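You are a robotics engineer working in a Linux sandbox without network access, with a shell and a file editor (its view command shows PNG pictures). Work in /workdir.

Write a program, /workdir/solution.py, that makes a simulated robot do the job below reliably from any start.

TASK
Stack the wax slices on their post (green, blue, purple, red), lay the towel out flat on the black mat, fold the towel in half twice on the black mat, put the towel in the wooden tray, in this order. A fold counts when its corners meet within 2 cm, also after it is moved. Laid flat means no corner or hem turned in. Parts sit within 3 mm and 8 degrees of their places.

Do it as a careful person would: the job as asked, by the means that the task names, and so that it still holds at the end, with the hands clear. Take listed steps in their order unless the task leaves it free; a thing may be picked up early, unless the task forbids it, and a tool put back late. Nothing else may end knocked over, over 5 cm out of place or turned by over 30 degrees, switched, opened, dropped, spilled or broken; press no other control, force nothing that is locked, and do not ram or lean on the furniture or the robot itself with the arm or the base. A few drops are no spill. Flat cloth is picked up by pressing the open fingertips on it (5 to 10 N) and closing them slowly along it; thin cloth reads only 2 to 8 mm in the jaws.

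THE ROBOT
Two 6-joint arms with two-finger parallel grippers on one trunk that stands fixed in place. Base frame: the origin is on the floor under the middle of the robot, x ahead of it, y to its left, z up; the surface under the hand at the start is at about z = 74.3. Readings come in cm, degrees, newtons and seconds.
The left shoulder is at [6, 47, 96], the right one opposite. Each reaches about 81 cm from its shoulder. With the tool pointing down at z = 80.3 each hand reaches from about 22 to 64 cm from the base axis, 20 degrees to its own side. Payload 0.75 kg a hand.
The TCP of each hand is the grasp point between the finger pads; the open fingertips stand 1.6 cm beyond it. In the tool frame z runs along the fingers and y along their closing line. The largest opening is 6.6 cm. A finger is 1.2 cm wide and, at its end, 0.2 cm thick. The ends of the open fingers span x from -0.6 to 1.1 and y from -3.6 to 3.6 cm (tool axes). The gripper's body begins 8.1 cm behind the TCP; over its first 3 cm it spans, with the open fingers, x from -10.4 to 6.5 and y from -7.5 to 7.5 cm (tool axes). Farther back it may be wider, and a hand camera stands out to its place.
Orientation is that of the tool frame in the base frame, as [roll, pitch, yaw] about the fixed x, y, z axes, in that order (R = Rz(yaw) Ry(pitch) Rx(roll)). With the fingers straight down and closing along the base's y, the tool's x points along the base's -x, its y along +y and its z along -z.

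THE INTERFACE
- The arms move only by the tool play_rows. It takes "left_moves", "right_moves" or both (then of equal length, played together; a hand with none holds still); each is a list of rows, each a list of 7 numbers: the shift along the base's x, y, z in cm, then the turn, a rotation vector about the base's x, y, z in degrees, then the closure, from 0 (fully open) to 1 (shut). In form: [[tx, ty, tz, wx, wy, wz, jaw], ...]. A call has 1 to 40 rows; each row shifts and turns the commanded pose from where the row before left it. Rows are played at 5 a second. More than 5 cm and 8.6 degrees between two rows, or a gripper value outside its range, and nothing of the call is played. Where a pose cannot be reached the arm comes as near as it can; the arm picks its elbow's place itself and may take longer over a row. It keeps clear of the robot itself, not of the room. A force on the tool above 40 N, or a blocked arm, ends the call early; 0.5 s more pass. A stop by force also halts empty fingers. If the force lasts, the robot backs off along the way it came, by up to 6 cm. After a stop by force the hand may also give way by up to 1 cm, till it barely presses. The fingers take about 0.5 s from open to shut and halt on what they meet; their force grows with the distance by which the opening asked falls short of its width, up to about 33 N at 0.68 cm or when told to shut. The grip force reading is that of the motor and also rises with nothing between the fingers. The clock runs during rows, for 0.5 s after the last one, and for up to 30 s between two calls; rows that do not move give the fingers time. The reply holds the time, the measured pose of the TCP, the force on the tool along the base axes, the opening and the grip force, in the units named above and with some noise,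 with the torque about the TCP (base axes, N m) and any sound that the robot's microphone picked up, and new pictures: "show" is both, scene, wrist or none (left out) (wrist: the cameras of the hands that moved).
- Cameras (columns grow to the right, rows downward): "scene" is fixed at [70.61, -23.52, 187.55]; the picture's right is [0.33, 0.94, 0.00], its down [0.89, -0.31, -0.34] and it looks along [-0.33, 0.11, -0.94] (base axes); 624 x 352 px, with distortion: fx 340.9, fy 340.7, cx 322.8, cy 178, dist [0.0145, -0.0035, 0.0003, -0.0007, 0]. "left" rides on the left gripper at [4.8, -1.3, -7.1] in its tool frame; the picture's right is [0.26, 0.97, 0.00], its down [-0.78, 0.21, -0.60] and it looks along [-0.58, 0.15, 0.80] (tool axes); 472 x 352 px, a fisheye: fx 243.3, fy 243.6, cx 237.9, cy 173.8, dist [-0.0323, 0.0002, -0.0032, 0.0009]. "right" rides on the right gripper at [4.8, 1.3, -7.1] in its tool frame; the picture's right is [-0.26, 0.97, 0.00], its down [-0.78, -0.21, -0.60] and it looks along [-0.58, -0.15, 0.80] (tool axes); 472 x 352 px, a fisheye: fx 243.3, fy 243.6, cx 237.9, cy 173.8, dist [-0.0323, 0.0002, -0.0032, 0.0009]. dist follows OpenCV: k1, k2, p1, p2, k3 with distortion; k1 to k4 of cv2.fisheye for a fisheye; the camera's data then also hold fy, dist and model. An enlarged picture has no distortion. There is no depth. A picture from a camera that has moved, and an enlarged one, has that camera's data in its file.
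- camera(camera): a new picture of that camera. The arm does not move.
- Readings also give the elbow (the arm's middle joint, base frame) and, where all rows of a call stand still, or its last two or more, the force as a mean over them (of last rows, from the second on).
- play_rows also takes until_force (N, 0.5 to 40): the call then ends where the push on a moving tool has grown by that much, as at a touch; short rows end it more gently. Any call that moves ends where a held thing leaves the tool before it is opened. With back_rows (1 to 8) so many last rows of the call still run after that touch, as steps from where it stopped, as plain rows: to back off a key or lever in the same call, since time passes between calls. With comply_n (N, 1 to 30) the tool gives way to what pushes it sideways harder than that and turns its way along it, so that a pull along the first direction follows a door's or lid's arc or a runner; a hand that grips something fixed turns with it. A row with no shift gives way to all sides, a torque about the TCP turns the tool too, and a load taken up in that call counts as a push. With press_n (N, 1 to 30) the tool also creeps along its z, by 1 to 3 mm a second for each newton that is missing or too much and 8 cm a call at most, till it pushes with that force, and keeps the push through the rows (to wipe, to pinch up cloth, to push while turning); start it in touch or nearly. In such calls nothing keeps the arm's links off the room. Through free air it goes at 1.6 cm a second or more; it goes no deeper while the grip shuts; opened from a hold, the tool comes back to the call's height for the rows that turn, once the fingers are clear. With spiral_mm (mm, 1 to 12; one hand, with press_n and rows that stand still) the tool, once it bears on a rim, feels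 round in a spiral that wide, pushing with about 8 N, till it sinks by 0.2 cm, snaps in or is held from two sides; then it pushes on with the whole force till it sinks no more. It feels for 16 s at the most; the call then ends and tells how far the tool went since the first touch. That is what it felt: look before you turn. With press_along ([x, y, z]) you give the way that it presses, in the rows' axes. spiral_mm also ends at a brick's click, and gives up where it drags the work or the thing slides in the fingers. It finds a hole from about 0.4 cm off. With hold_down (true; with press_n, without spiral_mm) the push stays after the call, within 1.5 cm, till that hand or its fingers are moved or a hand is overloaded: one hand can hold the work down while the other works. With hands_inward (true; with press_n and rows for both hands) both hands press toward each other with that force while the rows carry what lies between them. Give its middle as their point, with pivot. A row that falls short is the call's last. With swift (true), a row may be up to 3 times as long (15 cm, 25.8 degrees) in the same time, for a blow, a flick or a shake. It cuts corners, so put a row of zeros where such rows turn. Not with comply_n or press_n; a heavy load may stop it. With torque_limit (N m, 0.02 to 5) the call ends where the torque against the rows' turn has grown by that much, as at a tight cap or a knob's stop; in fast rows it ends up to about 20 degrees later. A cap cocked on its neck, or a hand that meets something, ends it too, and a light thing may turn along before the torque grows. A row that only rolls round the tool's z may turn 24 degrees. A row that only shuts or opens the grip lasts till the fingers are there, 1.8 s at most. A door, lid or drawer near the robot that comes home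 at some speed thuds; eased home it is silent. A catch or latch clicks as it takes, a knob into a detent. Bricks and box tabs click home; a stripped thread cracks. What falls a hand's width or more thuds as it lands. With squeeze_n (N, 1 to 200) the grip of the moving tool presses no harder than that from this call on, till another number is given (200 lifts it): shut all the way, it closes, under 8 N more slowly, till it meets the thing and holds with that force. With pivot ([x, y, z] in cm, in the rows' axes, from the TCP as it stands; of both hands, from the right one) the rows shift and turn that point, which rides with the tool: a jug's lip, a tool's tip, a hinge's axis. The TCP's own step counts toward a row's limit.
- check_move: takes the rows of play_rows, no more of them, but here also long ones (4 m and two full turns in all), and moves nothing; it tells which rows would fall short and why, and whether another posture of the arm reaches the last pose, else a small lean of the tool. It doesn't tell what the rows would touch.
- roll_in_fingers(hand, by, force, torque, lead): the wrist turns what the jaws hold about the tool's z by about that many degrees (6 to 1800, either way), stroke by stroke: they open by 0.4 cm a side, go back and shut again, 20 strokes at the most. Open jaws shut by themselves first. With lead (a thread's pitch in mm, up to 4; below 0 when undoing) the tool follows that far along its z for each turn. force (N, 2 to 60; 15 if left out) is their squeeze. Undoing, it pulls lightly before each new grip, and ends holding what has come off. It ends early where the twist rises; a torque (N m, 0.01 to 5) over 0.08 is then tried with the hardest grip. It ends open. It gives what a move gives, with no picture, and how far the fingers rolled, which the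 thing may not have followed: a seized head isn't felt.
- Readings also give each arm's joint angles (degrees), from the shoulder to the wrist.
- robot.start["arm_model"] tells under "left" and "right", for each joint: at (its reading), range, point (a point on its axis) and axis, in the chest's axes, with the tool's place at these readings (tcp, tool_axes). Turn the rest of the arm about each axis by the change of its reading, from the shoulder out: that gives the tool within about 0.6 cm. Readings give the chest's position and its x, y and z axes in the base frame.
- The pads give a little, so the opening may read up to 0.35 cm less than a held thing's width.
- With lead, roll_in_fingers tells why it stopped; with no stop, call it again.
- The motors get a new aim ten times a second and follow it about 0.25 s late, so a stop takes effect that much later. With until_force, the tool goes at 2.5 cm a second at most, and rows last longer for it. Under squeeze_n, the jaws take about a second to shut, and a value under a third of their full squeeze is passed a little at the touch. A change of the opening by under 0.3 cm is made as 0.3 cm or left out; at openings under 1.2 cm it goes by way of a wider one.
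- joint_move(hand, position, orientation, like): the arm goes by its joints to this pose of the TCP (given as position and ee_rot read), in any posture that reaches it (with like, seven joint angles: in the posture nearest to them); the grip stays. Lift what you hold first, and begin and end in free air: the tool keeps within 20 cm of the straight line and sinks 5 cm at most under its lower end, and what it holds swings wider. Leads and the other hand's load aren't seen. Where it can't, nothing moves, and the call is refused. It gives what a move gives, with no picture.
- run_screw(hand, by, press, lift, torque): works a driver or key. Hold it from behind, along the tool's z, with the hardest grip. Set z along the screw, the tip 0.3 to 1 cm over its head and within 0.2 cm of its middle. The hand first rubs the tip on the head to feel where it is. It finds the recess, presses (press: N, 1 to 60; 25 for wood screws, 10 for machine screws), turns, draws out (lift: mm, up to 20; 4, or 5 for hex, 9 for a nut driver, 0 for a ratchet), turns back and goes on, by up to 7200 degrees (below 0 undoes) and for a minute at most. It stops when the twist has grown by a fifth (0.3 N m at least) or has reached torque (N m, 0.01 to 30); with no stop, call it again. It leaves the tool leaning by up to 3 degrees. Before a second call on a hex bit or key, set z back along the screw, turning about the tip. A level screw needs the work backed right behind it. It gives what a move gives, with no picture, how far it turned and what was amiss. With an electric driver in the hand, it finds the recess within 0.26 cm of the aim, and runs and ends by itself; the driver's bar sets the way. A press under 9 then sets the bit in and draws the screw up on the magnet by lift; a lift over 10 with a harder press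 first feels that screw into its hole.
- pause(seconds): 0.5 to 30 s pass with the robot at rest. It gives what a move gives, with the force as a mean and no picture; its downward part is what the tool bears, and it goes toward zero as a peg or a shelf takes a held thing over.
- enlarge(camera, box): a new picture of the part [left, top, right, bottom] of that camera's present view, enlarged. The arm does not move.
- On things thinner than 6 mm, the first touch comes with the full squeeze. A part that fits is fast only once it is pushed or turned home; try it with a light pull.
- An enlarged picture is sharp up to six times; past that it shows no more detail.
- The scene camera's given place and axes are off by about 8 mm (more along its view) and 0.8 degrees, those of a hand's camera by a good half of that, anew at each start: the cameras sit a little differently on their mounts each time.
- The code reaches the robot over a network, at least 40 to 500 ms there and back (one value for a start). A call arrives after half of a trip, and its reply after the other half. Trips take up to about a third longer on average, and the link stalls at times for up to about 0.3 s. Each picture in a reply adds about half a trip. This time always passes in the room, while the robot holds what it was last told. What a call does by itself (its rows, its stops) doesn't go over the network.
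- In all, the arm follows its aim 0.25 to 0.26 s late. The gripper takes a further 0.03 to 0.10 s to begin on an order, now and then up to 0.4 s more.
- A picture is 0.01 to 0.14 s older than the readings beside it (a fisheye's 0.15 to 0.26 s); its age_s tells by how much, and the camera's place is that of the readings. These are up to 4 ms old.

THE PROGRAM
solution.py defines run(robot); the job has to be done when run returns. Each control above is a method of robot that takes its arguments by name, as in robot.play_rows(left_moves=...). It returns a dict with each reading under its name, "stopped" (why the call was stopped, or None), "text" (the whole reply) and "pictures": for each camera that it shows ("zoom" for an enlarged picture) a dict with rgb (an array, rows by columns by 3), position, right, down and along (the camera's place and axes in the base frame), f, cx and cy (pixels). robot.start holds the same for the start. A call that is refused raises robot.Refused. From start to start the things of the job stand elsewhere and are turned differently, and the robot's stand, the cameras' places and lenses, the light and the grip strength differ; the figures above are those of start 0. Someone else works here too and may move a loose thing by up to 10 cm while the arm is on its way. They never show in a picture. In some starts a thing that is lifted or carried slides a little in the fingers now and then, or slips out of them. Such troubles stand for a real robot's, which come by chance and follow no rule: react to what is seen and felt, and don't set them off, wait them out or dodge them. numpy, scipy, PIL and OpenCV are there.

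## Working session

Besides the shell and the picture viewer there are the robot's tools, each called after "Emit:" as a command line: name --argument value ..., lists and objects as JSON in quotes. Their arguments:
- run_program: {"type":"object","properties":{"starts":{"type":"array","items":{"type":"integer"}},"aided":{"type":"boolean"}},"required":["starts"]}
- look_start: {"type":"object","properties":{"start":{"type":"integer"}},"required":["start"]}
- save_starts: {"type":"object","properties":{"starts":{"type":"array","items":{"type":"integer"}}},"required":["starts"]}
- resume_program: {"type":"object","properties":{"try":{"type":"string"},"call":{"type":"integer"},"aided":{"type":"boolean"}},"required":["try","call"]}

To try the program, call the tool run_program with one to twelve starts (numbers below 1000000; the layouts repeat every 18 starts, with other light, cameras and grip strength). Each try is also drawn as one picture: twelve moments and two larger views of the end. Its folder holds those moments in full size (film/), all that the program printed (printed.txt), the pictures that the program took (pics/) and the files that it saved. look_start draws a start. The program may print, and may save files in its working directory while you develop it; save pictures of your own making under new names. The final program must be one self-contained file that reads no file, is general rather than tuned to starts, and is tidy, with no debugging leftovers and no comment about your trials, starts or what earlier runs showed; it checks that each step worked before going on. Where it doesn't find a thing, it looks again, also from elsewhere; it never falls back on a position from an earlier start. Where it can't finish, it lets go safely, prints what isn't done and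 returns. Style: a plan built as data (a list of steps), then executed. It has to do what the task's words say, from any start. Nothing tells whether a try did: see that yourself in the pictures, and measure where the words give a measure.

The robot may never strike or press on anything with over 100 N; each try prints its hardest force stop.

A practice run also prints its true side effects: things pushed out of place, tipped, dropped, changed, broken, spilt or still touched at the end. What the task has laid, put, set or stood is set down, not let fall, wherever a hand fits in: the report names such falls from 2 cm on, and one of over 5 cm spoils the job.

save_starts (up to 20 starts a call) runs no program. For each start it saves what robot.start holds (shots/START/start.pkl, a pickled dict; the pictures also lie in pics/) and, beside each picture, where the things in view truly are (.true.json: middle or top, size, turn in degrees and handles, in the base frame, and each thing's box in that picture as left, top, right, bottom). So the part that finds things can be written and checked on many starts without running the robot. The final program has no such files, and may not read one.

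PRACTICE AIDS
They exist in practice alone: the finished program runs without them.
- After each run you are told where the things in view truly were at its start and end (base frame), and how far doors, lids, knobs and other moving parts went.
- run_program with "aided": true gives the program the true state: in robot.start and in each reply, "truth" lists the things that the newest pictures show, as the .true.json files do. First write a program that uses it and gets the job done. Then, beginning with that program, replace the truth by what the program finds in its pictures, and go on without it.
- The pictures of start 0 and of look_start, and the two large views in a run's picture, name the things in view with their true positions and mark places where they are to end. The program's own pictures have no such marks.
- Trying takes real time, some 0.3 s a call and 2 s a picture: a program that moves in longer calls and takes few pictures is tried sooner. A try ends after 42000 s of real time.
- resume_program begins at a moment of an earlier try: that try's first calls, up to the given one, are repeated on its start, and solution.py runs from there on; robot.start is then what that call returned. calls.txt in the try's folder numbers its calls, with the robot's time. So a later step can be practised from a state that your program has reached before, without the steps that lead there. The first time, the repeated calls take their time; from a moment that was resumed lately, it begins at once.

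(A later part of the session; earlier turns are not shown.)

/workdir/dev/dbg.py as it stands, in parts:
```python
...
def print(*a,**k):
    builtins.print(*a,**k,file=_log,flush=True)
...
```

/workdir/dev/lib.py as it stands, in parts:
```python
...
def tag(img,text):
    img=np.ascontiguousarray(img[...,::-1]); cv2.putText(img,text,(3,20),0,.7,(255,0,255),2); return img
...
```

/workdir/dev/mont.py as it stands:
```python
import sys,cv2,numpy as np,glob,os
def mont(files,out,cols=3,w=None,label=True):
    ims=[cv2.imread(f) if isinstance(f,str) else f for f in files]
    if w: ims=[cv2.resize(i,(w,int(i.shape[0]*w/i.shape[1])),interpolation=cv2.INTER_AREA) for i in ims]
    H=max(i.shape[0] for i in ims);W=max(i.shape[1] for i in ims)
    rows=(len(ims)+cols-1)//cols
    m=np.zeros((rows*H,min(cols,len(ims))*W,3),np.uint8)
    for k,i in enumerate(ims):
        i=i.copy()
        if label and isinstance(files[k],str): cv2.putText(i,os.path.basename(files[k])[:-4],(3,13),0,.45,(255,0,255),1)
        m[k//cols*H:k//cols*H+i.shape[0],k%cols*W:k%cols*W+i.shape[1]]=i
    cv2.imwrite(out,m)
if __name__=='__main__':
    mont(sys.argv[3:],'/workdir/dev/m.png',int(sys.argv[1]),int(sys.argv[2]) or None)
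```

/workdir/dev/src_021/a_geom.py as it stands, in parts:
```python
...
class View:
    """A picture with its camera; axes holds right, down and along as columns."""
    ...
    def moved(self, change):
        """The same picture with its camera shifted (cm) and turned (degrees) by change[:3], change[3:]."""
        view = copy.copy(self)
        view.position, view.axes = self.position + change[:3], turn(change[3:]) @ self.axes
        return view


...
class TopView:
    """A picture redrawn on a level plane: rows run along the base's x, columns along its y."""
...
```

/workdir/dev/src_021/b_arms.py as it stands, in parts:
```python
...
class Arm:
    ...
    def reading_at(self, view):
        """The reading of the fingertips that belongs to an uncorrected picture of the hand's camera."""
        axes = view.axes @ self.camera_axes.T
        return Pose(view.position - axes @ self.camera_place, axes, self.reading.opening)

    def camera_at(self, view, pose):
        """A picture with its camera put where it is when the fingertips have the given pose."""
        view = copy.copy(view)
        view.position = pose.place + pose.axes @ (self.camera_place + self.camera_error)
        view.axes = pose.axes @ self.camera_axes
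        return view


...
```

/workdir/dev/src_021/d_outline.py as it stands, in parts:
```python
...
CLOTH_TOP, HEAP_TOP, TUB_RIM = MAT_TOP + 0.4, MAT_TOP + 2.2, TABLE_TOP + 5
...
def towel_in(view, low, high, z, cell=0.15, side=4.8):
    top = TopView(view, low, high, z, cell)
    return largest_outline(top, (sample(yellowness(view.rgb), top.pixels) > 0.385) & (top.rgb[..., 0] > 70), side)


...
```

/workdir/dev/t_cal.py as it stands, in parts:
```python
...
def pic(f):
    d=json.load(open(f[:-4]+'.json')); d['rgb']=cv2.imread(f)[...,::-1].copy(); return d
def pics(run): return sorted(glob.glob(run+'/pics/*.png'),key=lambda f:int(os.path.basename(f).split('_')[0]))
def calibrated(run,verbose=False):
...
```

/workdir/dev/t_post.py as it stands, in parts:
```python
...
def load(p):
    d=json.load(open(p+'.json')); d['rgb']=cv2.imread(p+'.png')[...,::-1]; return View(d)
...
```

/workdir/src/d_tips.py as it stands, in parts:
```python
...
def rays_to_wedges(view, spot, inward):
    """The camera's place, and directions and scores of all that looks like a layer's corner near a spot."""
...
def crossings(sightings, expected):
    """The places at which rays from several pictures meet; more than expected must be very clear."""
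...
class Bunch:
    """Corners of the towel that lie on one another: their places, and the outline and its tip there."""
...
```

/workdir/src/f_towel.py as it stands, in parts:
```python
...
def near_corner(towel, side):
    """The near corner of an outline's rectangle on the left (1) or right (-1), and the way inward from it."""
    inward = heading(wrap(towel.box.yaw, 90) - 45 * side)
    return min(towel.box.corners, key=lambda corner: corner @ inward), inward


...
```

View /workdir/runs/027_start121/film.png

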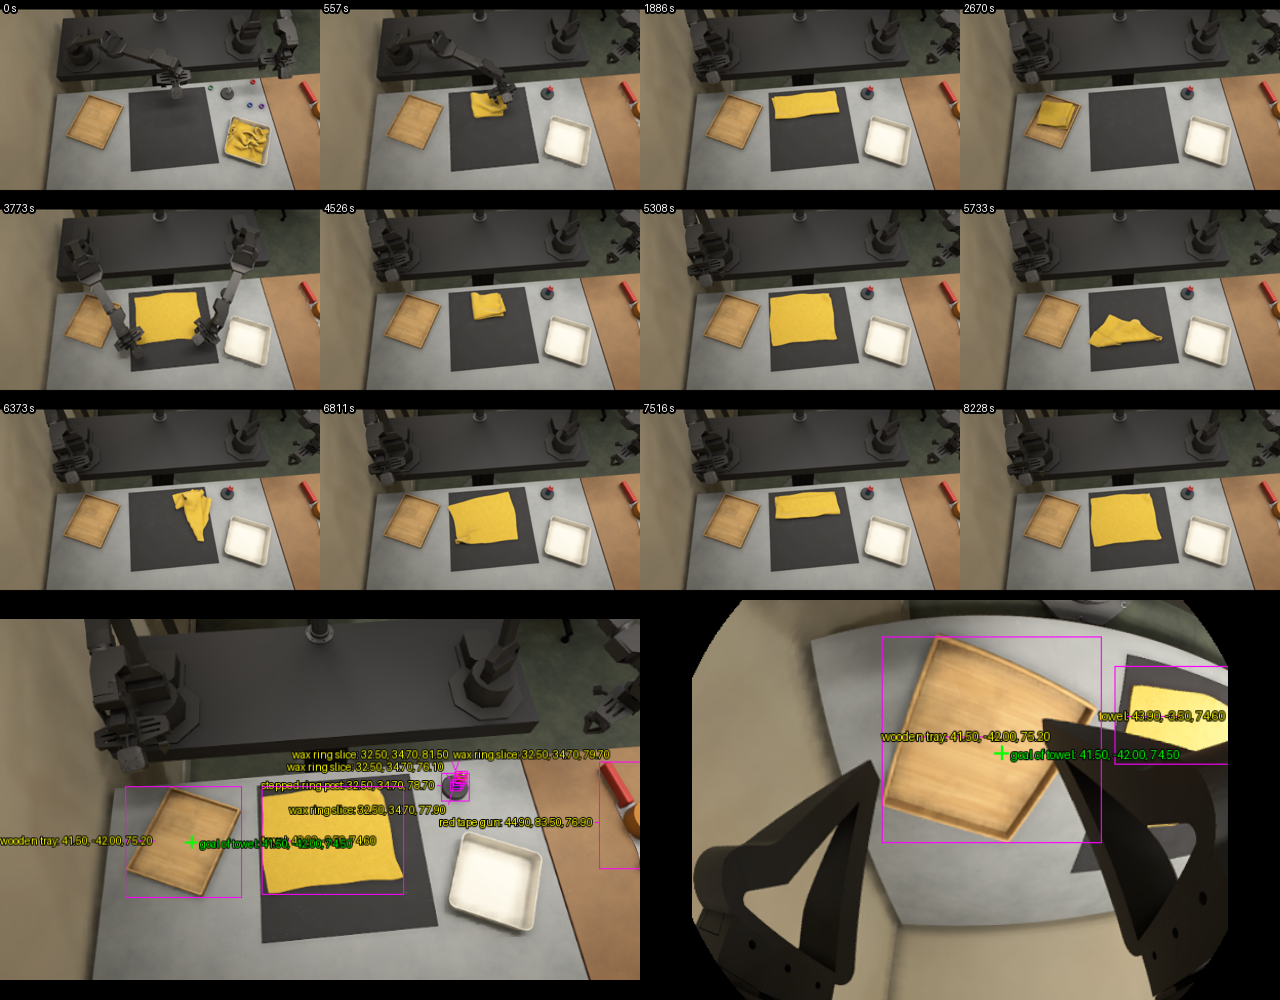

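```bash
cd /workdir; cat src/d_tips.py; cat dev/t_cal.py; ls runs/027_start128/pics | sed -n 300,330p; sed -n 600,640p runs/027_start128/calls.txt | cut -c1-200
```

```text
# ---------------------------------------------------------------- measuring how well corners meet

GAP_ALLOWED = 2.0
PEEPS = ((11, 0), (6.5, -2.5), (6.5, 2.5), (2.5, 4), (2.5, -4), (-1, 0))    # steps of the camera, in the tool frame


def wedge_scores(top, inward):
    """For each cell, how clearly two edges start there that have lit cloth between them."""
    shade = np.log(np.maximum(top.rgb @ np.float32([0.5, 0.5, -0.8]), 0) + 12)
    slope = np.stack([ndimage.gaussian_filter(shade, 1.0, order) for order in ((1, 0), (0, 1))], -1)
    steep = np.linalg.norm(slope, axis=-1) + 1e-6
    crest = np.minimum(steep / ndimage.maximum_filter(steep, 3) / 0.9, 1) ** 2
    on_cloth = ndimage.maximum_filter(yellowness(top.rgb), 5) > 0.36
    weight = steep ** 2 / (steep ** 2 + 0.025 ** 2) * crest * on_cloth * ndimage.minimum_filter(top.seen, 9)
    reach = round(0.5 / top.cell)

    def edge(angle, side):
        along, inside = (heading(bearing(inward) + side * (angle - back)) for back in (0, 90))
        ray = np.zeros((2 * reach + 1,) * 2, np.float32)
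        np.add.at(ray, tuple(np.round(reach + np.outer(along, np.linspace(2, reach, 40))).astype(int)), 1 / 40)
        fitting = np.float32(weight * np.maximum(slope @ inside / steep, 0) ** 12)
        return cv2.filter2D(fitting, -1, ray - 0.5 * ray[::-1, ::-1])

    left, right = ({angle: edge(angle, side) for angle in range(-10, 111, 8)} for side in (1, -1))
    return np.max([np.minimum(left[a], right[b]) for a in left for b in right if 40 < a + b < 135], 0)


def rays_to_wedges(view, spot, inward):
    """The camera's place, and directions and scores of all that looks like a layer's corner near a spot."""
    top = TopView(view, spot - 4.5, spot + 4.5, CLOTH_TOP + 0.6, 0.04)
    scores = wedge_scores(top, inward)
    peaks = (scores >= min(0.35, scores.max())) & (scores == ndimage.maximum_filter(scores, 9))
    best = np.argsort(-scores[peaks])[:16]
    return view.position, view.rays(top.pixels[peaks][best]), scores[peaks][best]


def crossings(sightings, expected):
    """The places at which rays from several pictures meet; more than expected must be very clear."""
    places = []
    for (p, first, _), (q, second, _) in itertools.combinations(sightings, 2):
        for a, b in itertools.product(first, second):
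            s, t = np.linalg.lstsq(np.column_stack([a, -b]), q - p, rcond=None)[0]
            places.append((p + s * a + q + t * b) / 2)
    places = np.reshape([place for place in places if MAT_TOP - 1.8 < place[2] < MAT_TOP + 5.7], (-1, 3))
    votes = [scores * np.exp(-(np.linalg.norm(np.cross((places - p)[:, None], rays), axis=-1) / 0.17) ** 2)
             for p, rays, scores in sightings]
    found = []
    while (support := sum(vote.max(1) for vote in votes)).max(initial=0) > (1.3 if len(found) < expected else 3.5):
        best = support.argmax()
        if all(length(places[best, :2] - place) > 0.25 for place in found):
            found.append(places[best, :2])
        for vote in votes:
            vote[:, vote[best].argmax()] *= vote[best].max() < 0.1
    return found


class Bunch:
    """Corners of the towel that lie on one another: their places, and the outline and its tip there."""

    def __init__(self, view, spot, inward, layers):
        self.outline = towel_in(view, spot - 13, spot + 13, CLOTH_TOP + 0.3, 0.1)
        if self.outline is None:
            raise Failure("the corners of the towel are not to be seen")
        self.inward, self.tip = inward, min(self.outline.points, key=lambda point: point @ inward)
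        self.layers, self.seen, self.covered = layers, [self.tip], []

    @property
    def places(self):
        return self.seen + self.covered

    @property
    def unseen(self):
        return max(self.layers - len(self.seen), 0)

    @property
    def middle(self):
        return (np.min(self.places, 0) + np.max(self.places, 0)) / 2

    @property
    def gap(self):
        return max(length(a - b) for a in self.places for b in self.places)

    @property
    def meets(self):
        """Whether the corners meet, with a margin that grows with the number of those not seen."""
        return self.unseen <= self.layers / 2 and self.gap + 0.05 * self.layers + 0.06 * self.unseen ** 2 < GAP_ALLOWED

    def add_covered(self, earlier):
        """Adds those of the corners seen earlier that now lie hidden under the others."""
        def distance(place):
            return min(length(place - seen) for seen in self.seen)

        hidden = [place for place in earlier if (place - self.tip) @ self.inward > 0 and distance(place) > 0.6]
        self.covered = sorted(hidden, key=distance, reverse=True)[:self.unseen]


def look_at_corners(rig, spots, layers):
    """For each arm and its (spot, inward), the bunch of corners there, from close pictures taken at several places."""
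    def go_over(shift):
        rig.follow({arm: [pose.but(shift=pose.axes[:, :2] @ shift)] * 3 for arm, pose in poses.items()}, step=4.5)

    def over(arm, spot, inward):
        return arm.viewing(at_height(spot + inward, CLOTH_TOP), 22, bearing(inward) - arm.outward(spot))

    poses = {arm: over(arm, *spots[arm]) for arm in spots}
    go_over((3, 0))
    bunches = {arm: Bunch(rig.look(arm), *spots[arm], layers) for arm in spots}
    poses = {arm: over(arm, bunch.tip, bunch.inward) for arm, bunch in bunches.items()}
    sightings = {arm: [] for arm in spots}
    for peep in PEEPS:
        go_over(peep)
        for arm, bunch in bunches.items():
            spot = bunch.tip + bunch.inward
            view = rig.look(arm, at=box_round(at_height(spot, CLOTH_TOP), 3, 1.5))
            sightings[arm].append(rays_to_wedges(view, spot, bunch.inward))
    for arm, bunch in bunches.items():
        bunch.seen = crossings(sightings[arm], layers) or bunch.seen
        print("BUNCH", arm.name, bunch.tip, bunch.inward, np.round(bunch.places, 2).tolist())
    park(rig, list(spots))
    return bunches
from lib import *
import json,types
def pic(f):
    d=json.load(open(f[:-4]+'.json')); d['rgb']=cv2.imread(f)[...,::-1].copy(); return d
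def pics(run): return sorted(glob.glob(run+'/pics/*.png'),key=lambda f:int(os.path.basename(f).split('_')[0]))
def calibrated(run,verbose=False):
    n=int(run.split('start')[-1]); start=pickle.load(open(f'/workdir/shots/{n}/start.pkl','rb')); P=iter(pics(run)[3:])
    robot=types.SimpleNamespace(start=start,camera=lambda camera:dict(pictures={camera:pic(next(P))}))
    rig=Rig(robot); rig.follow=lambda *a,**k:None
    import lib
    fj=lib.fit_joint_errors
    def fit(mat,s):
        m=fj(mat,s)
        if verbose:
            for a,r,seen in s:
                x=np.r_[m.middle-mat.middle,0,0,0,m.yaw-mat.yaw]; lever=seen.place-at_height(mat.middle,0)
                e=seen.change_from(r)+x+np.r_[np.cross(np.radians(x[3:]),lever),0,0,0]
                print('  ',a.name,e,'res',e-a.jacobian(r)@a.joint_errors)
        return m
    lib.fit_joint_errors=fit; ok=calibrate(rig); lib.fit_joint_errors=fj
    print(n,ok,'mat',rig.mat.middle,round(rig.mat.yaw,1),*[f'\n {a.name} cam {a.camera_error} joints {a.joint_errors}' for a in rig.arms]); return rig
if __name__=='__main__':
    for r in sys.argv[1:]: calibrated('/workdir/runs/022_start'+r,True)
1317_zoom.png
1319_zoom.json
1319_zoom.png
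1321_zoom.json
1321_zoom.png
1323_zoom.json
1323_zoom.png
1326_zoom.json
1326_zoom.png
1327_zoom.json
1327_zoom.png
1328_zoom.json
1328_zoom.png
1329_zoom.json
1329_zoom.png
132_zoom.json
132_zoom.png
1330_scene.json
1330_scene.png
1332_right.json
1332_right.png
1340_zoom.json
1340_zoom.png
1342_left.json
1342_left.png
134_zoom.json
134_zoom.png
1355_zoom.json
1355_zoom.png
1357_left.json
1357_left.png
600 1017.7 s camera
601 1021.9 s play_rows
602 1022.1 s camera
603 1025.6 s play_rows
604 1025.8 s camera
605 1027.5 s play_rows
606 1027.7 s enlarge
607 1029.5 s play_rows
608 1029.7 s enlarge
609 1031.5 s play_rows
610 1031.7 s enlarge
611 1033.3 s play_rows
612 1033.5 s enlarge
613 1035.3 s play_rows
614 1035.5 s enlarge
615 1037.3 s play_rows
616 1037.6 s enlarge
617 1040.8 s play_rows
618 1041.9 s play_rows
619 1042.1 s enlarge
620 1042.5 s enlarge
621 1042.8 s enlarge
622 1043.2 s enlarge
623 1043.5 s camera
624 1046.0 s play_rows
625 1046.2 s camera
626 1049.2 s play_rows
627 1051.0 s play_rows
628 1052.1 s play_rows
629 1055.4 s play_rows
630 1056.7 s play_rows
631 1065.5 s play_rows
632 1068.3 s play_rows
633 1068.5 s enlarge
634 1075.2 s play_rows
635 1075.4 s camera
636 1077.2 s play_rows
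637 1078.3 s play_rows
638 1080.5 s play_rows
639 1081.8 s play_rows
640 1086.4 s play_rows
```

```bash
cd /workdir; cat src/b_arms.py; cat runs/027_start128/pics/1319_zoom.json; cat dev/lib.py
```

```text
# ---------------------------------------------------------------- arms

FULL_OPENING = 6.6
FINGERTIPS = np.array([0.3, 0.0, 1.6])      # the middle between the fingertips, in the tool frame
HAND_BOXES = np.array([[[-1.2, -3.5, -4.0], [1.2, 3.5, 0.0]],          # from FINGERTIPS, in the tool frame
                       [[-2.8, -5.5, -9.7], [2.8, 5.5, -4.0]],
                       [[-10.7, -7.5, -15.0], [6.5, 7.5, -8.7]]])
MAX_ROWS = 40
SPARE_REACH = 1.5


def tool_axes(facing, lean=0.0):
    """Fingers down, closing square to the bearing `facing`, their tips swung toward it by `lean`."""
    return turn(UP * facing) @ turn([0, -lean, 0]) @ np.diag([-1.0, 1.0, -1.0])


class Pose:
    """Place of the middle between the fingertips, axes of the tool and opening of the jaws."""

    def __init__(self, place, axes, opening):
        self.place, self.axes, self.opening = np.array(place, float), axes, opening

    @property
    def tcp(self):
        return self.place - self.axes @ FINGERTIPS

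    @property
    def facing(self):
        return bearing(self.axes[:, 1]) - 90

    @property
    def lean(self):
        return bearing(-self.axes[2, [2, 0]])

    def but(self, place=None, axes=None, opening=None, shift=(0, 0, 0)):
        return Pose((self.place if place is None else np.array(place, float)) + shift,
                    self.axes if axes is None else axes,
                    self.opening if opening is None else opening)

    def moved(self, change):
        return self.but(shift=change[:3], axes=turn(change[3:]) @ self.axes)

    def tipped(self, toward, angle):
        """The pose with the fingers swung toward a level direction."""
        return self.but(axes=turn(angle * np.cross(at_height(toward, 0), UP)) @ self.axes)

    def backed(self, distance):
        return self.but(shift=-distance * self.axes[:, 2])

    def clearance(self, points):
        """The least distance from the hand to any of the points."""
        local, boxes = ((points - self.place) @ self.axes)[:, None], HAND_BOXES.copy()
        boxes[0, :, 1] *= max(self.opening, 4) / FULL_OPENING
        return np.maximum(boxes[:, 0] - local, local - boxes[:, 1]).max(-1).min()

    def change_from(self, other):
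        return np.r_[self.place - other.place, turn_vector(self.axes @ other.axes.T)]


class Arm:
    """One arm: its build, the errors of its readings, and what it was last told."""

    def __init__(self, name, start):
        self.name, self.side = name, 1 if name == "left" else -1
        model = start["arm_model"][name]
        points = np.array(model["point"], float)
        self.shoulder = points[1] + start["chest position"]
        self.upper, self.fore = length(points[3] - points[1]), length(points[5] - points[3])
        self.tool = length(model["tcp"] - points[5])
        self.joint_errors, self.camera_error = np.zeros(6), np.zeros(3)
        self.update(start)
        camera = View(start["pictures"][name])
        self.camera_place = (camera.position - self.reading.place) @ self.reading.axes
        self.camera_axes = self.reading.axes.T @ camera.axes
        self.command = self.reading.but(opening=FULL_OPENING)

    def update(self, reply):
        axes = Rotation.from_euler("xyz", reply[self.name + "_ee_rot"], degrees=True).as_matrix()
        self.reading = Pose(reply[self.name + "_position"] + axes @ FINGERTIPS, axes,
                            reply[self.name + "_opening"])
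        self.force = np.array(reply[self.name + "_wrist_force"], float)

    @property
    def pose(self):
        """Where the fingertips are."""
        return self.to_true(self.reading)

    @property
    def aim(self):
        """Where the fingertips were told to be."""
        return self.to_true(self.command)

    def take_up_lag(self):
        """Counts further moves from where the hand has really got to."""
        self.command = self.reading.but(opening=self.command.opening)

    def to_true(self, pose):
        return pose.moved(self.jacobian(pose) @ self.joint_errors)

    def to_reading(self, pose):
        guess = pose.moved(-self.jacobian(pose) @ self.joint_errors)
        return pose.moved(-self.jacobian(guess) @ self.joint_errors)

    def outward(self, place):
        """Bearing from the shoulder to a place."""
        return bearing(np.asarray(place[:2]) - self.shoulder[:2])

    def swing(self, pose):
        """How far the hand is turned about the vertical against the arm."""
        return wrap(pose.facing - self.outward(pose.place))

    def wrist(self, pose):
        return pose.tcp - self.tool * pose.axes[:, 2]

    def elbow(self, wrist):
        reach = wrist - self.shoulder
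        spread = (self.upper ** 2 + reach @ reach - self.fore ** 2) / (2 * self.upper * length(reach))
        rise = math.asin(unit(reach)[2]) + math.acos(min(spread, 1))
        return self.shoulder + self.upper * (math.cos(rise) * unit(at_height(reach, 0)) + math.sin(rise) * UP)

    def spare_reach(self, pose):
        """How much farther from the shoulder the wrist could go at its height."""
        reach = self.wrist(pose) - self.shoulder
        lowest = math.radians(10)
        if reach[2] > (self.upper + self.fore) * math.sin(lowest):
            limit = math.sqrt(max((self.upper + self.fore) ** 2 - reach[2] ** 2, 0))
        else:
            drop = self.upper * math.sin(lowest) - reach[2]
            limit = self.upper * math.cos(lowest) + math.sqrt(max(self.fore ** 2 - drop ** 2, 0))
        return limit - length(reach[:2])

    def strain(self, pose, spare=SPARE_REACH):
        """Zero for an easy pose; grows toward a stretched arm, a straight wrist and the last joint's ends."""
        pose = pose.moved(-self.jacobian(pose) @ self.joint_errors)
        wrist, (_, closing, along) = self.wrist(pose), pose.axes.T
        forearm = unit(wrist - self.elbow(wrist))
        hinge = np.cross(forearm, along)
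        bend = bearing([forearm @ along, length(hinge)])
        droop = math.degrees(math.asin(np.clip(hinge @ unit(np.cross(UP, forearm)), -1, 1)))
        roll = self.swing(pose) + wrap(bearing([hinge @ closing, np.cross(closing, hinge) @ along]) - self.swing(pose))
        return (max(spare - self.spare_reach(pose), 0) + max(17 - bend, 4 - droop, 0) / 4
                + max(abs(roll) - 160, abs(self.swing(pose)) - 160, 0) / 8)

    def reaching(self, place, opening, facing=None, lean=0.0, most=90.0, spare=2.5):
        """The pose at a place whose lean is the nearest to `lean` that the arm takes with ease."""
        facing = self.outward(place) if facing is None else facing
        leans = sorted(np.arange(0, max(most, lean) + 1, 2.0), key=lambda angle: abs(angle - lean))
        return self.easiest((Pose(place, tool_axes(facing, angle), opening) for angle in leans), spare)

    def within_reach(self, pose, spare):
        """The pose, tipped from or toward the shoulder as far as it takes to reach it."""
        out = heading(self.outward(pose.place))
        return self.easiest((pose.tipped(out, angle) for angle in sorted(range(-40, 41, 2), key=abs)), spare)

    def easiest(self, poses, spare):
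        """The first of the poses that is no strain, else the one that is the least."""
        strains = {}
        for pose in poses:
            strains[pose] = self.strain(pose, spare)
            if strains[pose] == 0:
                break
        return min(strains, key=strains.get)

    def viewing(self, point, distance, swing=0.0, lean=0):
        """A pose in which the hand's camera has a point at that distance in the free part of its picture."""
        sight = self.camera_place + distance * unit([-0.22, 0, 1])
        turns = (tool_axes(self.outward(point) + swing, angle)
                 for angle in sorted(range(0, 70, 2), key=lambda angle: abs(angle - lean)))
        return self.easiest((Pose(point - axes @ sight, axes, FULL_OPENING) for axes in turns), 3.0)

    def jacobian(self, pose):
        """Shift (cm) and turn (degrees) of the fingertips for one degree of each joint."""
        wrist = self.wrist(pose)
        elbow = self.elbow(wrist)
        across, forearm, along = unit(np.cross(UP, wrist - self.shoulder)), unit(wrist - elbow), pose.axes[:, 2]
        axes = np.array([UP, across, across, forearm, unit(np.cross(forearm, along) + 0.05 * across), along])
        points = np.array([self.shoulder, self.shoulder, elbow, wrist, wrist, wrist])
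        return np.vstack([np.radians(np.cross(axes, pose.place - points)).T, axes.T])

    def reading_at(self, view):
        """The reading of the fingertips that belongs to an uncorrected picture of the hand's camera."""
        axes = view.axes @ self.camera_axes.T
        return Pose(view.position - axes @ self.camera_place, axes, self.reading.opening)

    def camera_at(self, view, pose):
        """A picture with its camera put where it is when the fingertips have the given pose."""
        view = copy.copy(view)
        view.position = pose.place + pose.axes @ (self.camera_place + self.camera_error)
        view.axes = pose.axes @ self.camera_axes
        return view


class Leg:
    """A straight move between two poses that turns the wrist the way its range allows."""

    def __init__(self, arm, start, end):
        self.start, self.end = start, end
        self.spin = UP * (arm.swing(end) - arm.swing(start) + arm.outward(end.place) - arm.outward(start.place))
        self.tip = turn_vector(turn(-self.spin) @ end.axes @ start.axes.T)

    def rows(self, step, spin):
        return max(math.ceil(max(length(self.end.place - self.start.place) / step,
                                 length(self.spin + self.tip) / spin) - 0.01), 1)

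    def at(self, part):
        return self.end.but(shift=(part - 1) * (self.end.place - self.start.place),
                            axes=turn(part * self.spin) @ turn(part * self.tip) @ self.start.axes)


def cut_into_rows(paths, step, spin, spare):
    """The arms' paths, brought within reach, in steps of at most so many centimetres and degrees."""
    tracks = {arm: [arm.aim] for arm in paths}
    for goals in zip(*paths.values()):
        legs = [Leg(arm, tracks[arm][-1], arm.within_reach(goal, spare)) for arm, goal in zip(paths, goals)]
        count = max(leg.rows(step, spin) for leg in legs)
        for track, leg in zip(tracks.values(), legs):
            track += [leg.at(row / count) for row in range(1, count + 1)]
    return {arm: track[1:] for arm, track in tracks.items()}


def fell_short(reply):
    """The number of the row at which a move ended out of reach, or 0."""
    found = re.search(r"out of reach.*?row (\d+)", reply["text"])
    return int(found[1]) if found else 0


class Rig:
    """The robot: plays waypoints as rows and takes pictures with corrected cameras."""

    def __init__(self, robot):
        self.robot = robot
        self.arms = self.left, self.right = Arm("left", robot.start), Arm("right", robot.start)
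        self.lenses = {name: View(picture) for name, picture in robot.start["pictures"].items()}
        self.scene_error = np.zeros(6)
        self.mat = self.post = self.tub_rim = self.tray = self.towel = None
        self.obstacles = {}
        self.bunches, self.covered = {}, {}

    def follow(self, paths, step=4.0, spin=7.5, **options):
        """Moves arms through equally long lists of poses; returns why it stopped early, or None."""
        spare = SPARE_REACH
        paths = cut_into_rows(paths, step, spin, spare)
        while any(paths.values()):
            paths = cut_into_rows(paths, 4.7, 8.0, spare)
            reply = self.play({arm: [arm.to_reading(pose) for pose in path[:MAX_ROWS]]
                               for arm, path in paths.items()}, **options)
            short_row = fell_short(reply)
            spare += 1.5 * bool(short_row)
            if reply["stopped"] or spare > 5:
                return reply["stopped"] or "out of reach"
            paths = {arm: path[short_row:] or path[-1:] if short_row else path[MAX_ROWS:]
                     for arm, path in paths.items()}
        return None

    def other(self, arm):
        return self.arms[arm is self.left]

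    def clearance(self, pose, *more_obstacles):
        return min(map(pose.clearance, (*self.obstacles.values(), *more_obstacles)), default=math.inf)

    def easiest(self, arm, poses, *more_obstacles, margin=1.5):
        """The first of the poses that is no strain and has room, else the one that comes nearest to that."""
        flaws = {}
        for pose in poses:
            room = min(self.clearance(pose.backed(distance), *more_obstacles) for distance in (0, 5))
            flaws[pose] = arm.strain(pose) + max(margin - room, 0)
            if flaws[pose] == 0:
                break
        return min(flaws, key=flaws.get)

    def go(self, arm, *poses, **options):
        return self.follow({arm: poses}, **options)

    def play(self, commands, **options):
        rows = {}
        for arm, poses in commands.items():
            rows[arm.name + "_moves"] = [
                [*map(float, b.tcp - a.tcp), *map(float, b.change_from(a)[3:]),
                 float(np.clip(1 - b.opening / FULL_OPENING, 0, 1))]
                for a, b in zip([arm.command, *poses], poses)]
        reply = self.robot.play_rows(**rows, **options)
        self.reply = reply
        stopped = reply["stopped"] or fell_short(reply)
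        for arm in self.arms:
            arm.update(reply)
        for arm, poses in commands.items():
            arm.command = arm.reading.but(opening=poses[-1].opening) if stopped else poses[-1]
        return reply

    def look(self, arm=None, at=None):
        """A picture of an arm's camera or the scene camera, enlarged round the points `at` if given."""
        name = arm.name if arm else "scene"
        if at is None:
            view = View(self.robot.camera(camera=name)["pictures"][name])
        else:
            lens = self.lenses[name]
            lens = arm.camera_at(lens, arm.pose) if arm else lens.moved(self.scene_error)
            pixels, size = lens.project(np.reshape(at, (-1, 3))), np.array(lens.rgb.shape[1::-1])
            low = np.clip(pixels.min(0), 0, size - 40)
            box = [*map(int, low), *map(int, np.clip(pixels.max(0), low + 40, size))]
            view = View(self.robot.enlarge(camera=name, box=box)["pictures"]["zoom"])
        if arm is None:
            return view.moved(self.scene_error)
        arm.reading = arm.reading_at(view)
        return arm.camera_at(view, arm.pose)
{"position": [38.87, -30.85, 95.62], "right": [0.8312, 0.5557, -0.0177], "down": [0.4386, -0.6358, 0.6351], "along": [0.3417, -0.5357, -0.7722], "f": 1081.0, "cx": 294.7, "cy": 623.0, "age_s": 0.21}import glob,pickle,sys,os
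for _f in sorted(glob.glob('/workdir/src/*.py')): exec(compile(open(_f).read(),_f,'exec'))
from mont import mont
np.set_printoptions(precision=2,suppress=True,linewidth=170)
def records(run,kind):
    out=[]
    with open(run+'/rec.pkl','rb') as f:
        while True:
            try: r=pickle.load(f)
            except Exception: break
            if r['kind']!=kind: continue
            if kind=='view':
                v=View.__new__(View); v.__dict__=r['view']; v.rgb=np.ascontiguousarray(cv2.imdecode(v.rgb,1)[...,::-1]); r['view']=v
                if r['pose']: r['pose']=Pose(**r['pose'])
            out.append(r)
    return out
def runs(n): return sorted(glob.glob(f'/workdir/runs/{int(n):03d}_*'),key=lambda s:int(''.join(c for c in s.split('start')[-1].split('_')[0] if c.isdigit()) or 0))
def tag(img,text):
    img=np.ascontiguousarray(img[...,::-1]); cv2.putText(img,text,(3,20),0,.7,(255,0,255),2); return img
def rig_of(run):
    import types,re
    with open(run+'/state.pkl','rb') as f:
        start=pickle.load(f)
        while True:
            try: s=pickle.load(f)
            except Exception: break
    rig=Rig(types.SimpleNamespace(start=start)); rig.scene_error=s['scene_error']; rig.tub_rim=np.array([[200.,200,79]])
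    for a in rig.arms: a.__dict__.update(s['arms'][a.name]); a.command=Pose(**a.command)
    rig.mat=Rectangle(s['mat'][0],MAT_SIZE,s['mat'][1])
    m=re.search(r'^TRAY .*',open(run+'/log.txt').read(),re.M)
    if m:
        n=nums(m[0]); rig.tray=Rectangle(n[:2],n[2:4],n[4]); rig.obstacles['tray']=rig.tray.border(TRAY_RIM)
    return rig
def nums(s):
    import re
    return np.array([float(x) for x in re.findall(r'-?\d+\.\d*',s)])
```

Emit:
save_starts --starts '[120,121,122,123,124,125,126,127,128,129,130,131]'

```text
shots/120: start.pkl, pics/000_scene.true.json, pics/000_right.true.json, pics/000_left.true.json
shots/121: start.pkl, pics/000_scene.true.json, pics/000_right.true.json, pics/000_left.true.json
shots/122: start.pkl, pics/000_scene.true.json, pics/000_right.true.json, pics/000_left.true.json
shots/123: start.pkl, pics/000_scene.true.json, pics/000_right.true.json, pics/000_left.true.json
shots/124: start.pkl, pics/000_scene.true.json, pics/000_right.true.json, pics/000_left.true.json
shots/125: start.pkl, pics/000_scene.true.json, pics/000_right.true.json, pics/000_left.true.json
shots/126: start.pkl, pics/000_scene.true.json, pics/000_right.true.json, pics/000_left.true.json
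shots/127: start.pkl, pics/000_scene.true.json, pics/000_right.true.json, pics/000_left.true.json
shots/128: start.pkl, pics/000_scene.true.json, pics/000_right.true.json, pics/000_left.true.json
shots/129: start.pkl, pics/000_scene.true.json, pics/000_right.true.json, pics/000_left.true.json
shots/130: start.pkl, pics/000_scene.true.json, pics/000_right.true.json, pics/000_left.true.json
shots/131: start.pkl, pics/000_scene.true.json, pics/000_right.true.json, pics/000_left.true.json
```

```bash
cd /workdir/dev; cat > t_rb.py <<'EOF'
from t_cal import *
import builtins
def hand(rig,arm,f):
    v=View(pic(f)); arm.reading=arm.reading_at(v); return arm.camera_at(v,arm.pose)
def checks(run,kinds=(1,2)):
    rig=calibrated(run); P=pics(run); kind=[os.path.basename(f)[:-4].split('_')[1] for f in P]
    def scene(i): return json.load(open(P[i][:-4]+'.json'))['position'][2]>170
    out=[]
    for i in range(10,len(P)-8):
        if kind[i]=='zoom' and scene(i) and kind[i+1]=='left':
            two=kind[i+2]=='right' and i+14<len(P) and all(k=='zoom' and not scene(i+3+j) for j,k in enumerate(kind[i+3:i+15]))
            one=all(k=='zoom' and not scene(i+2+j) for j,k in enumerate(kind[i+2:i+8]))
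            if not(two or one) or (1 if two else 2) not in kinds: continue
            towel=towel_in(View(pic(P[i])).moved(rig.scene_error),rig.mat.middle-29,rig.mat.middle+29,CLOTH_TOP)
            arms=rig.arms if two else rig.arms[:1]; n=len(arms)
            for k,arm in enumerate(arms):
                try: b=Bunch(hand(rig,arm,P[i+1+k]),*near_corner(towel,arm.side),4//n)
                except Exception as e: continue
                views=[hand(rig,arm,P[i+1+n+n*j+k]) for j in range(6)]
                b.seen=crossings([rays_to_wedges(v,b.tip+b.inward,b.inward) for v in views],b.layers) or b.seen
                out.append((os.path.basename(P[i]),1 if two else 2,arm.name,b,views,towel))
    return rig,out
def draw(b,v,text,half=5):
    c=b.tip+b.inward; top=TopView(v,c-half,c+half,CLOTH_TOP+.8,.04); img=np.ascontiguousarray(np.uint8(np.clip(top.rgb,0,255)))
    for p in b.seen: cv2.circle(img,tuple(int(x) for x in ((p-c+half)/.04)[::-1]),4,(255,0,0),1)
    return tag(img,text)
if __name__=='__main__':
    rig,out=checks(glob.glob(f'/workdir/runs/*_start{sys.argv[1]}')[-1],tuple(map(int,sys.argv[2]))); files=[]
    for j,(f,k,name,b,views,towel) in enumerate(out):
        print(f,k,name,round(b.gap,1),b.tip,towel.box.size,np.round(np.array(b.seen)-b.tip,1).tolist())
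        cv2.imwrite(f'/tmp/rb{j}.png',draw(b,views[0],f'{f[:-9]} {name[0]} {b.gap:.1f}')); files.append(f'/tmp/rb{j}.png')
    os.system('python3 mont.py 6 250 '+' '.join(files))
EOF
time python3 -W ignore t_rb.py 128 2 | grep -v "^[A-Z]"
```

```text
128 True mat [53.87 -5.6 ] -1.9 
 left cam [-0.33  0.31  0.43] joints [ 0.47 -0.22 -0.14 -2.03 -1.76 -0.41] 
 right cam [-0.49 -0.53  0.13] joints [-1.39 -0.47  0.02  2.21  1.32  1.94]
032_zoom.png 2 left 0.0 [57.03 36.17] [16.62  2.7 ] [[0.0, 0.0]]
105_zoom.png 2 left 0.0 [61.41 36.18] [16.56  2.7 ] [[0.0, 0.0]]
134_zoom.png 2 left 0.0 [57.52 32.66] [16.6  2.7] [[0.0, 0.0]]
295_zoom.png 2 left 2.3 [35.45  8.26] [19.48 14.3 ] [[-1.4, -1.3], [0.0, 0.3], [-1.2, -1.6], [-0.2, 0.1]]
476_zoom.png 2 left 1.9 [34.63  5.13] [18.86 15.77] [[0.9, 0.8], [-0.0, 0.3], [0.5, -1.0], [0.5, -0.3]]
622_zoom.png 2 left 1.2 [35.02  6.66] [19.66 14.11] [[-0.4, 0.2], [0.2, -0.8], [-0.6, -0.6], [-0.2, 0.4]]
824_zoom.png 2 left 1.5 [35.19  5.98] [19.73 14.97] [[0.3, -0.8], [0.2, 0.7], [-0.1, 0.1]]
1004_zoom.png 2 left 2.4 [36.34  7.6 ] [19.38 14.27] [[-1.3, -1.4], [-0.2, 0.3], [-1.3, -1.1], [-1.6, -1.6]]
1275_zoom.png 2 left 1.6 [34.61  6.97] [18.65 14.44] [[0.2, -1.2], [-0.8, -1.2], [-0.3, 0.3]]
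1443_zoom.png 2 left 1.8 [34.72  5.63] [18.3 14.4] [[-0.6, -1.2], [-0.2, 0.5], [0.3, -0.7]]
1585_zoom.png 2 left 2.1 [35.38  6.15] [18.6 15.3] [[-0.3, 0.4], [-0.4, -0.9], [-0.7, -1.0], [-0.9, -1.6]]
1760_zoom.png 2 left 2.3 [35.35  6.57] [18.47 14.61] [[-0.4, 0.2], [-1.2, -1.9], [-0.4, -1.1], [-0.8, -1.3]]
1891_zoom.png 2 left 4.3 [36.58  7.75] [19.55 14.68] [[-1.7, -2.1], [-0.1, 0.3], [-0.6, -1.9], [-2.2, -3.5]]
2033_zoom.png 2 left 2.4 [36.37  3.89] [18.96 14.84] [[-0.1, 0.1], [1.0, 1.2], [0.4, -1.0], [-0.1, -0.9]]
2337_zoom.png 2 left 2.4 [35.54  4.59] [18.86 14.88] [[1.3, 0.7], [-0.0, 0.0], [0.7, -1.4], [0.4, -1.5]]
2479_zoom.png 2 left 1.6 [36.11  3.85] [18.3  15.86] [[0.0, 0.2], [1.2, 0.4], [0.3, -1.0]]
2820_zoom.png 2 left 2.1 [35.06  5.12] [18.97 14.76] [[-0.1, 0.1], [0.2, -0.9], [1.0, 1.0], [0.6, -1.1]]
2972_zoom.png 2 left 1.9 [36.45  4.84] [19.   14.92] [[-0.5, 0.2], [-1.3, -1.2], [-0.5, -1.7], [-0.9, -1.5]]
3147_zoom.png 2 left 3.0 [34.67  7.4 ] [19.09 15.15] [[0.3, -1.7], [-1.9, -2.2], [-0.1, 0.3]]
3371_zoom.png 2 left 2.0 [35.08  5.22] [20.18 14.69] [[1.7, -0.9], [0.7, 0.8], [0.0, 0.1], [0.4, -0.4]]
3618_zoom.png 2 left 1.2 [34.47  6.97] [19.49 14.38] [[-0.3, 0.2], [0.5, -0.6], [-0.4, -1.0], [-0.4, -0.0]]
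3815_zoom.png 2 left 3.1 [34.54  5.72] [19.32 15.19] [[0.5, -0.1], [-0.0, 0.1], [0.8, -1.8], [1.5, -2.6]]
4007_zoom.png 2 left 0.7 [34.61  5.96] [19.55 14.1 ] [[0.6, -0.2], [0.3, 0.5], [-0.1, 0.0]]
real	0m24.868s
user	0m21.361s
sys	0m2.639s
```

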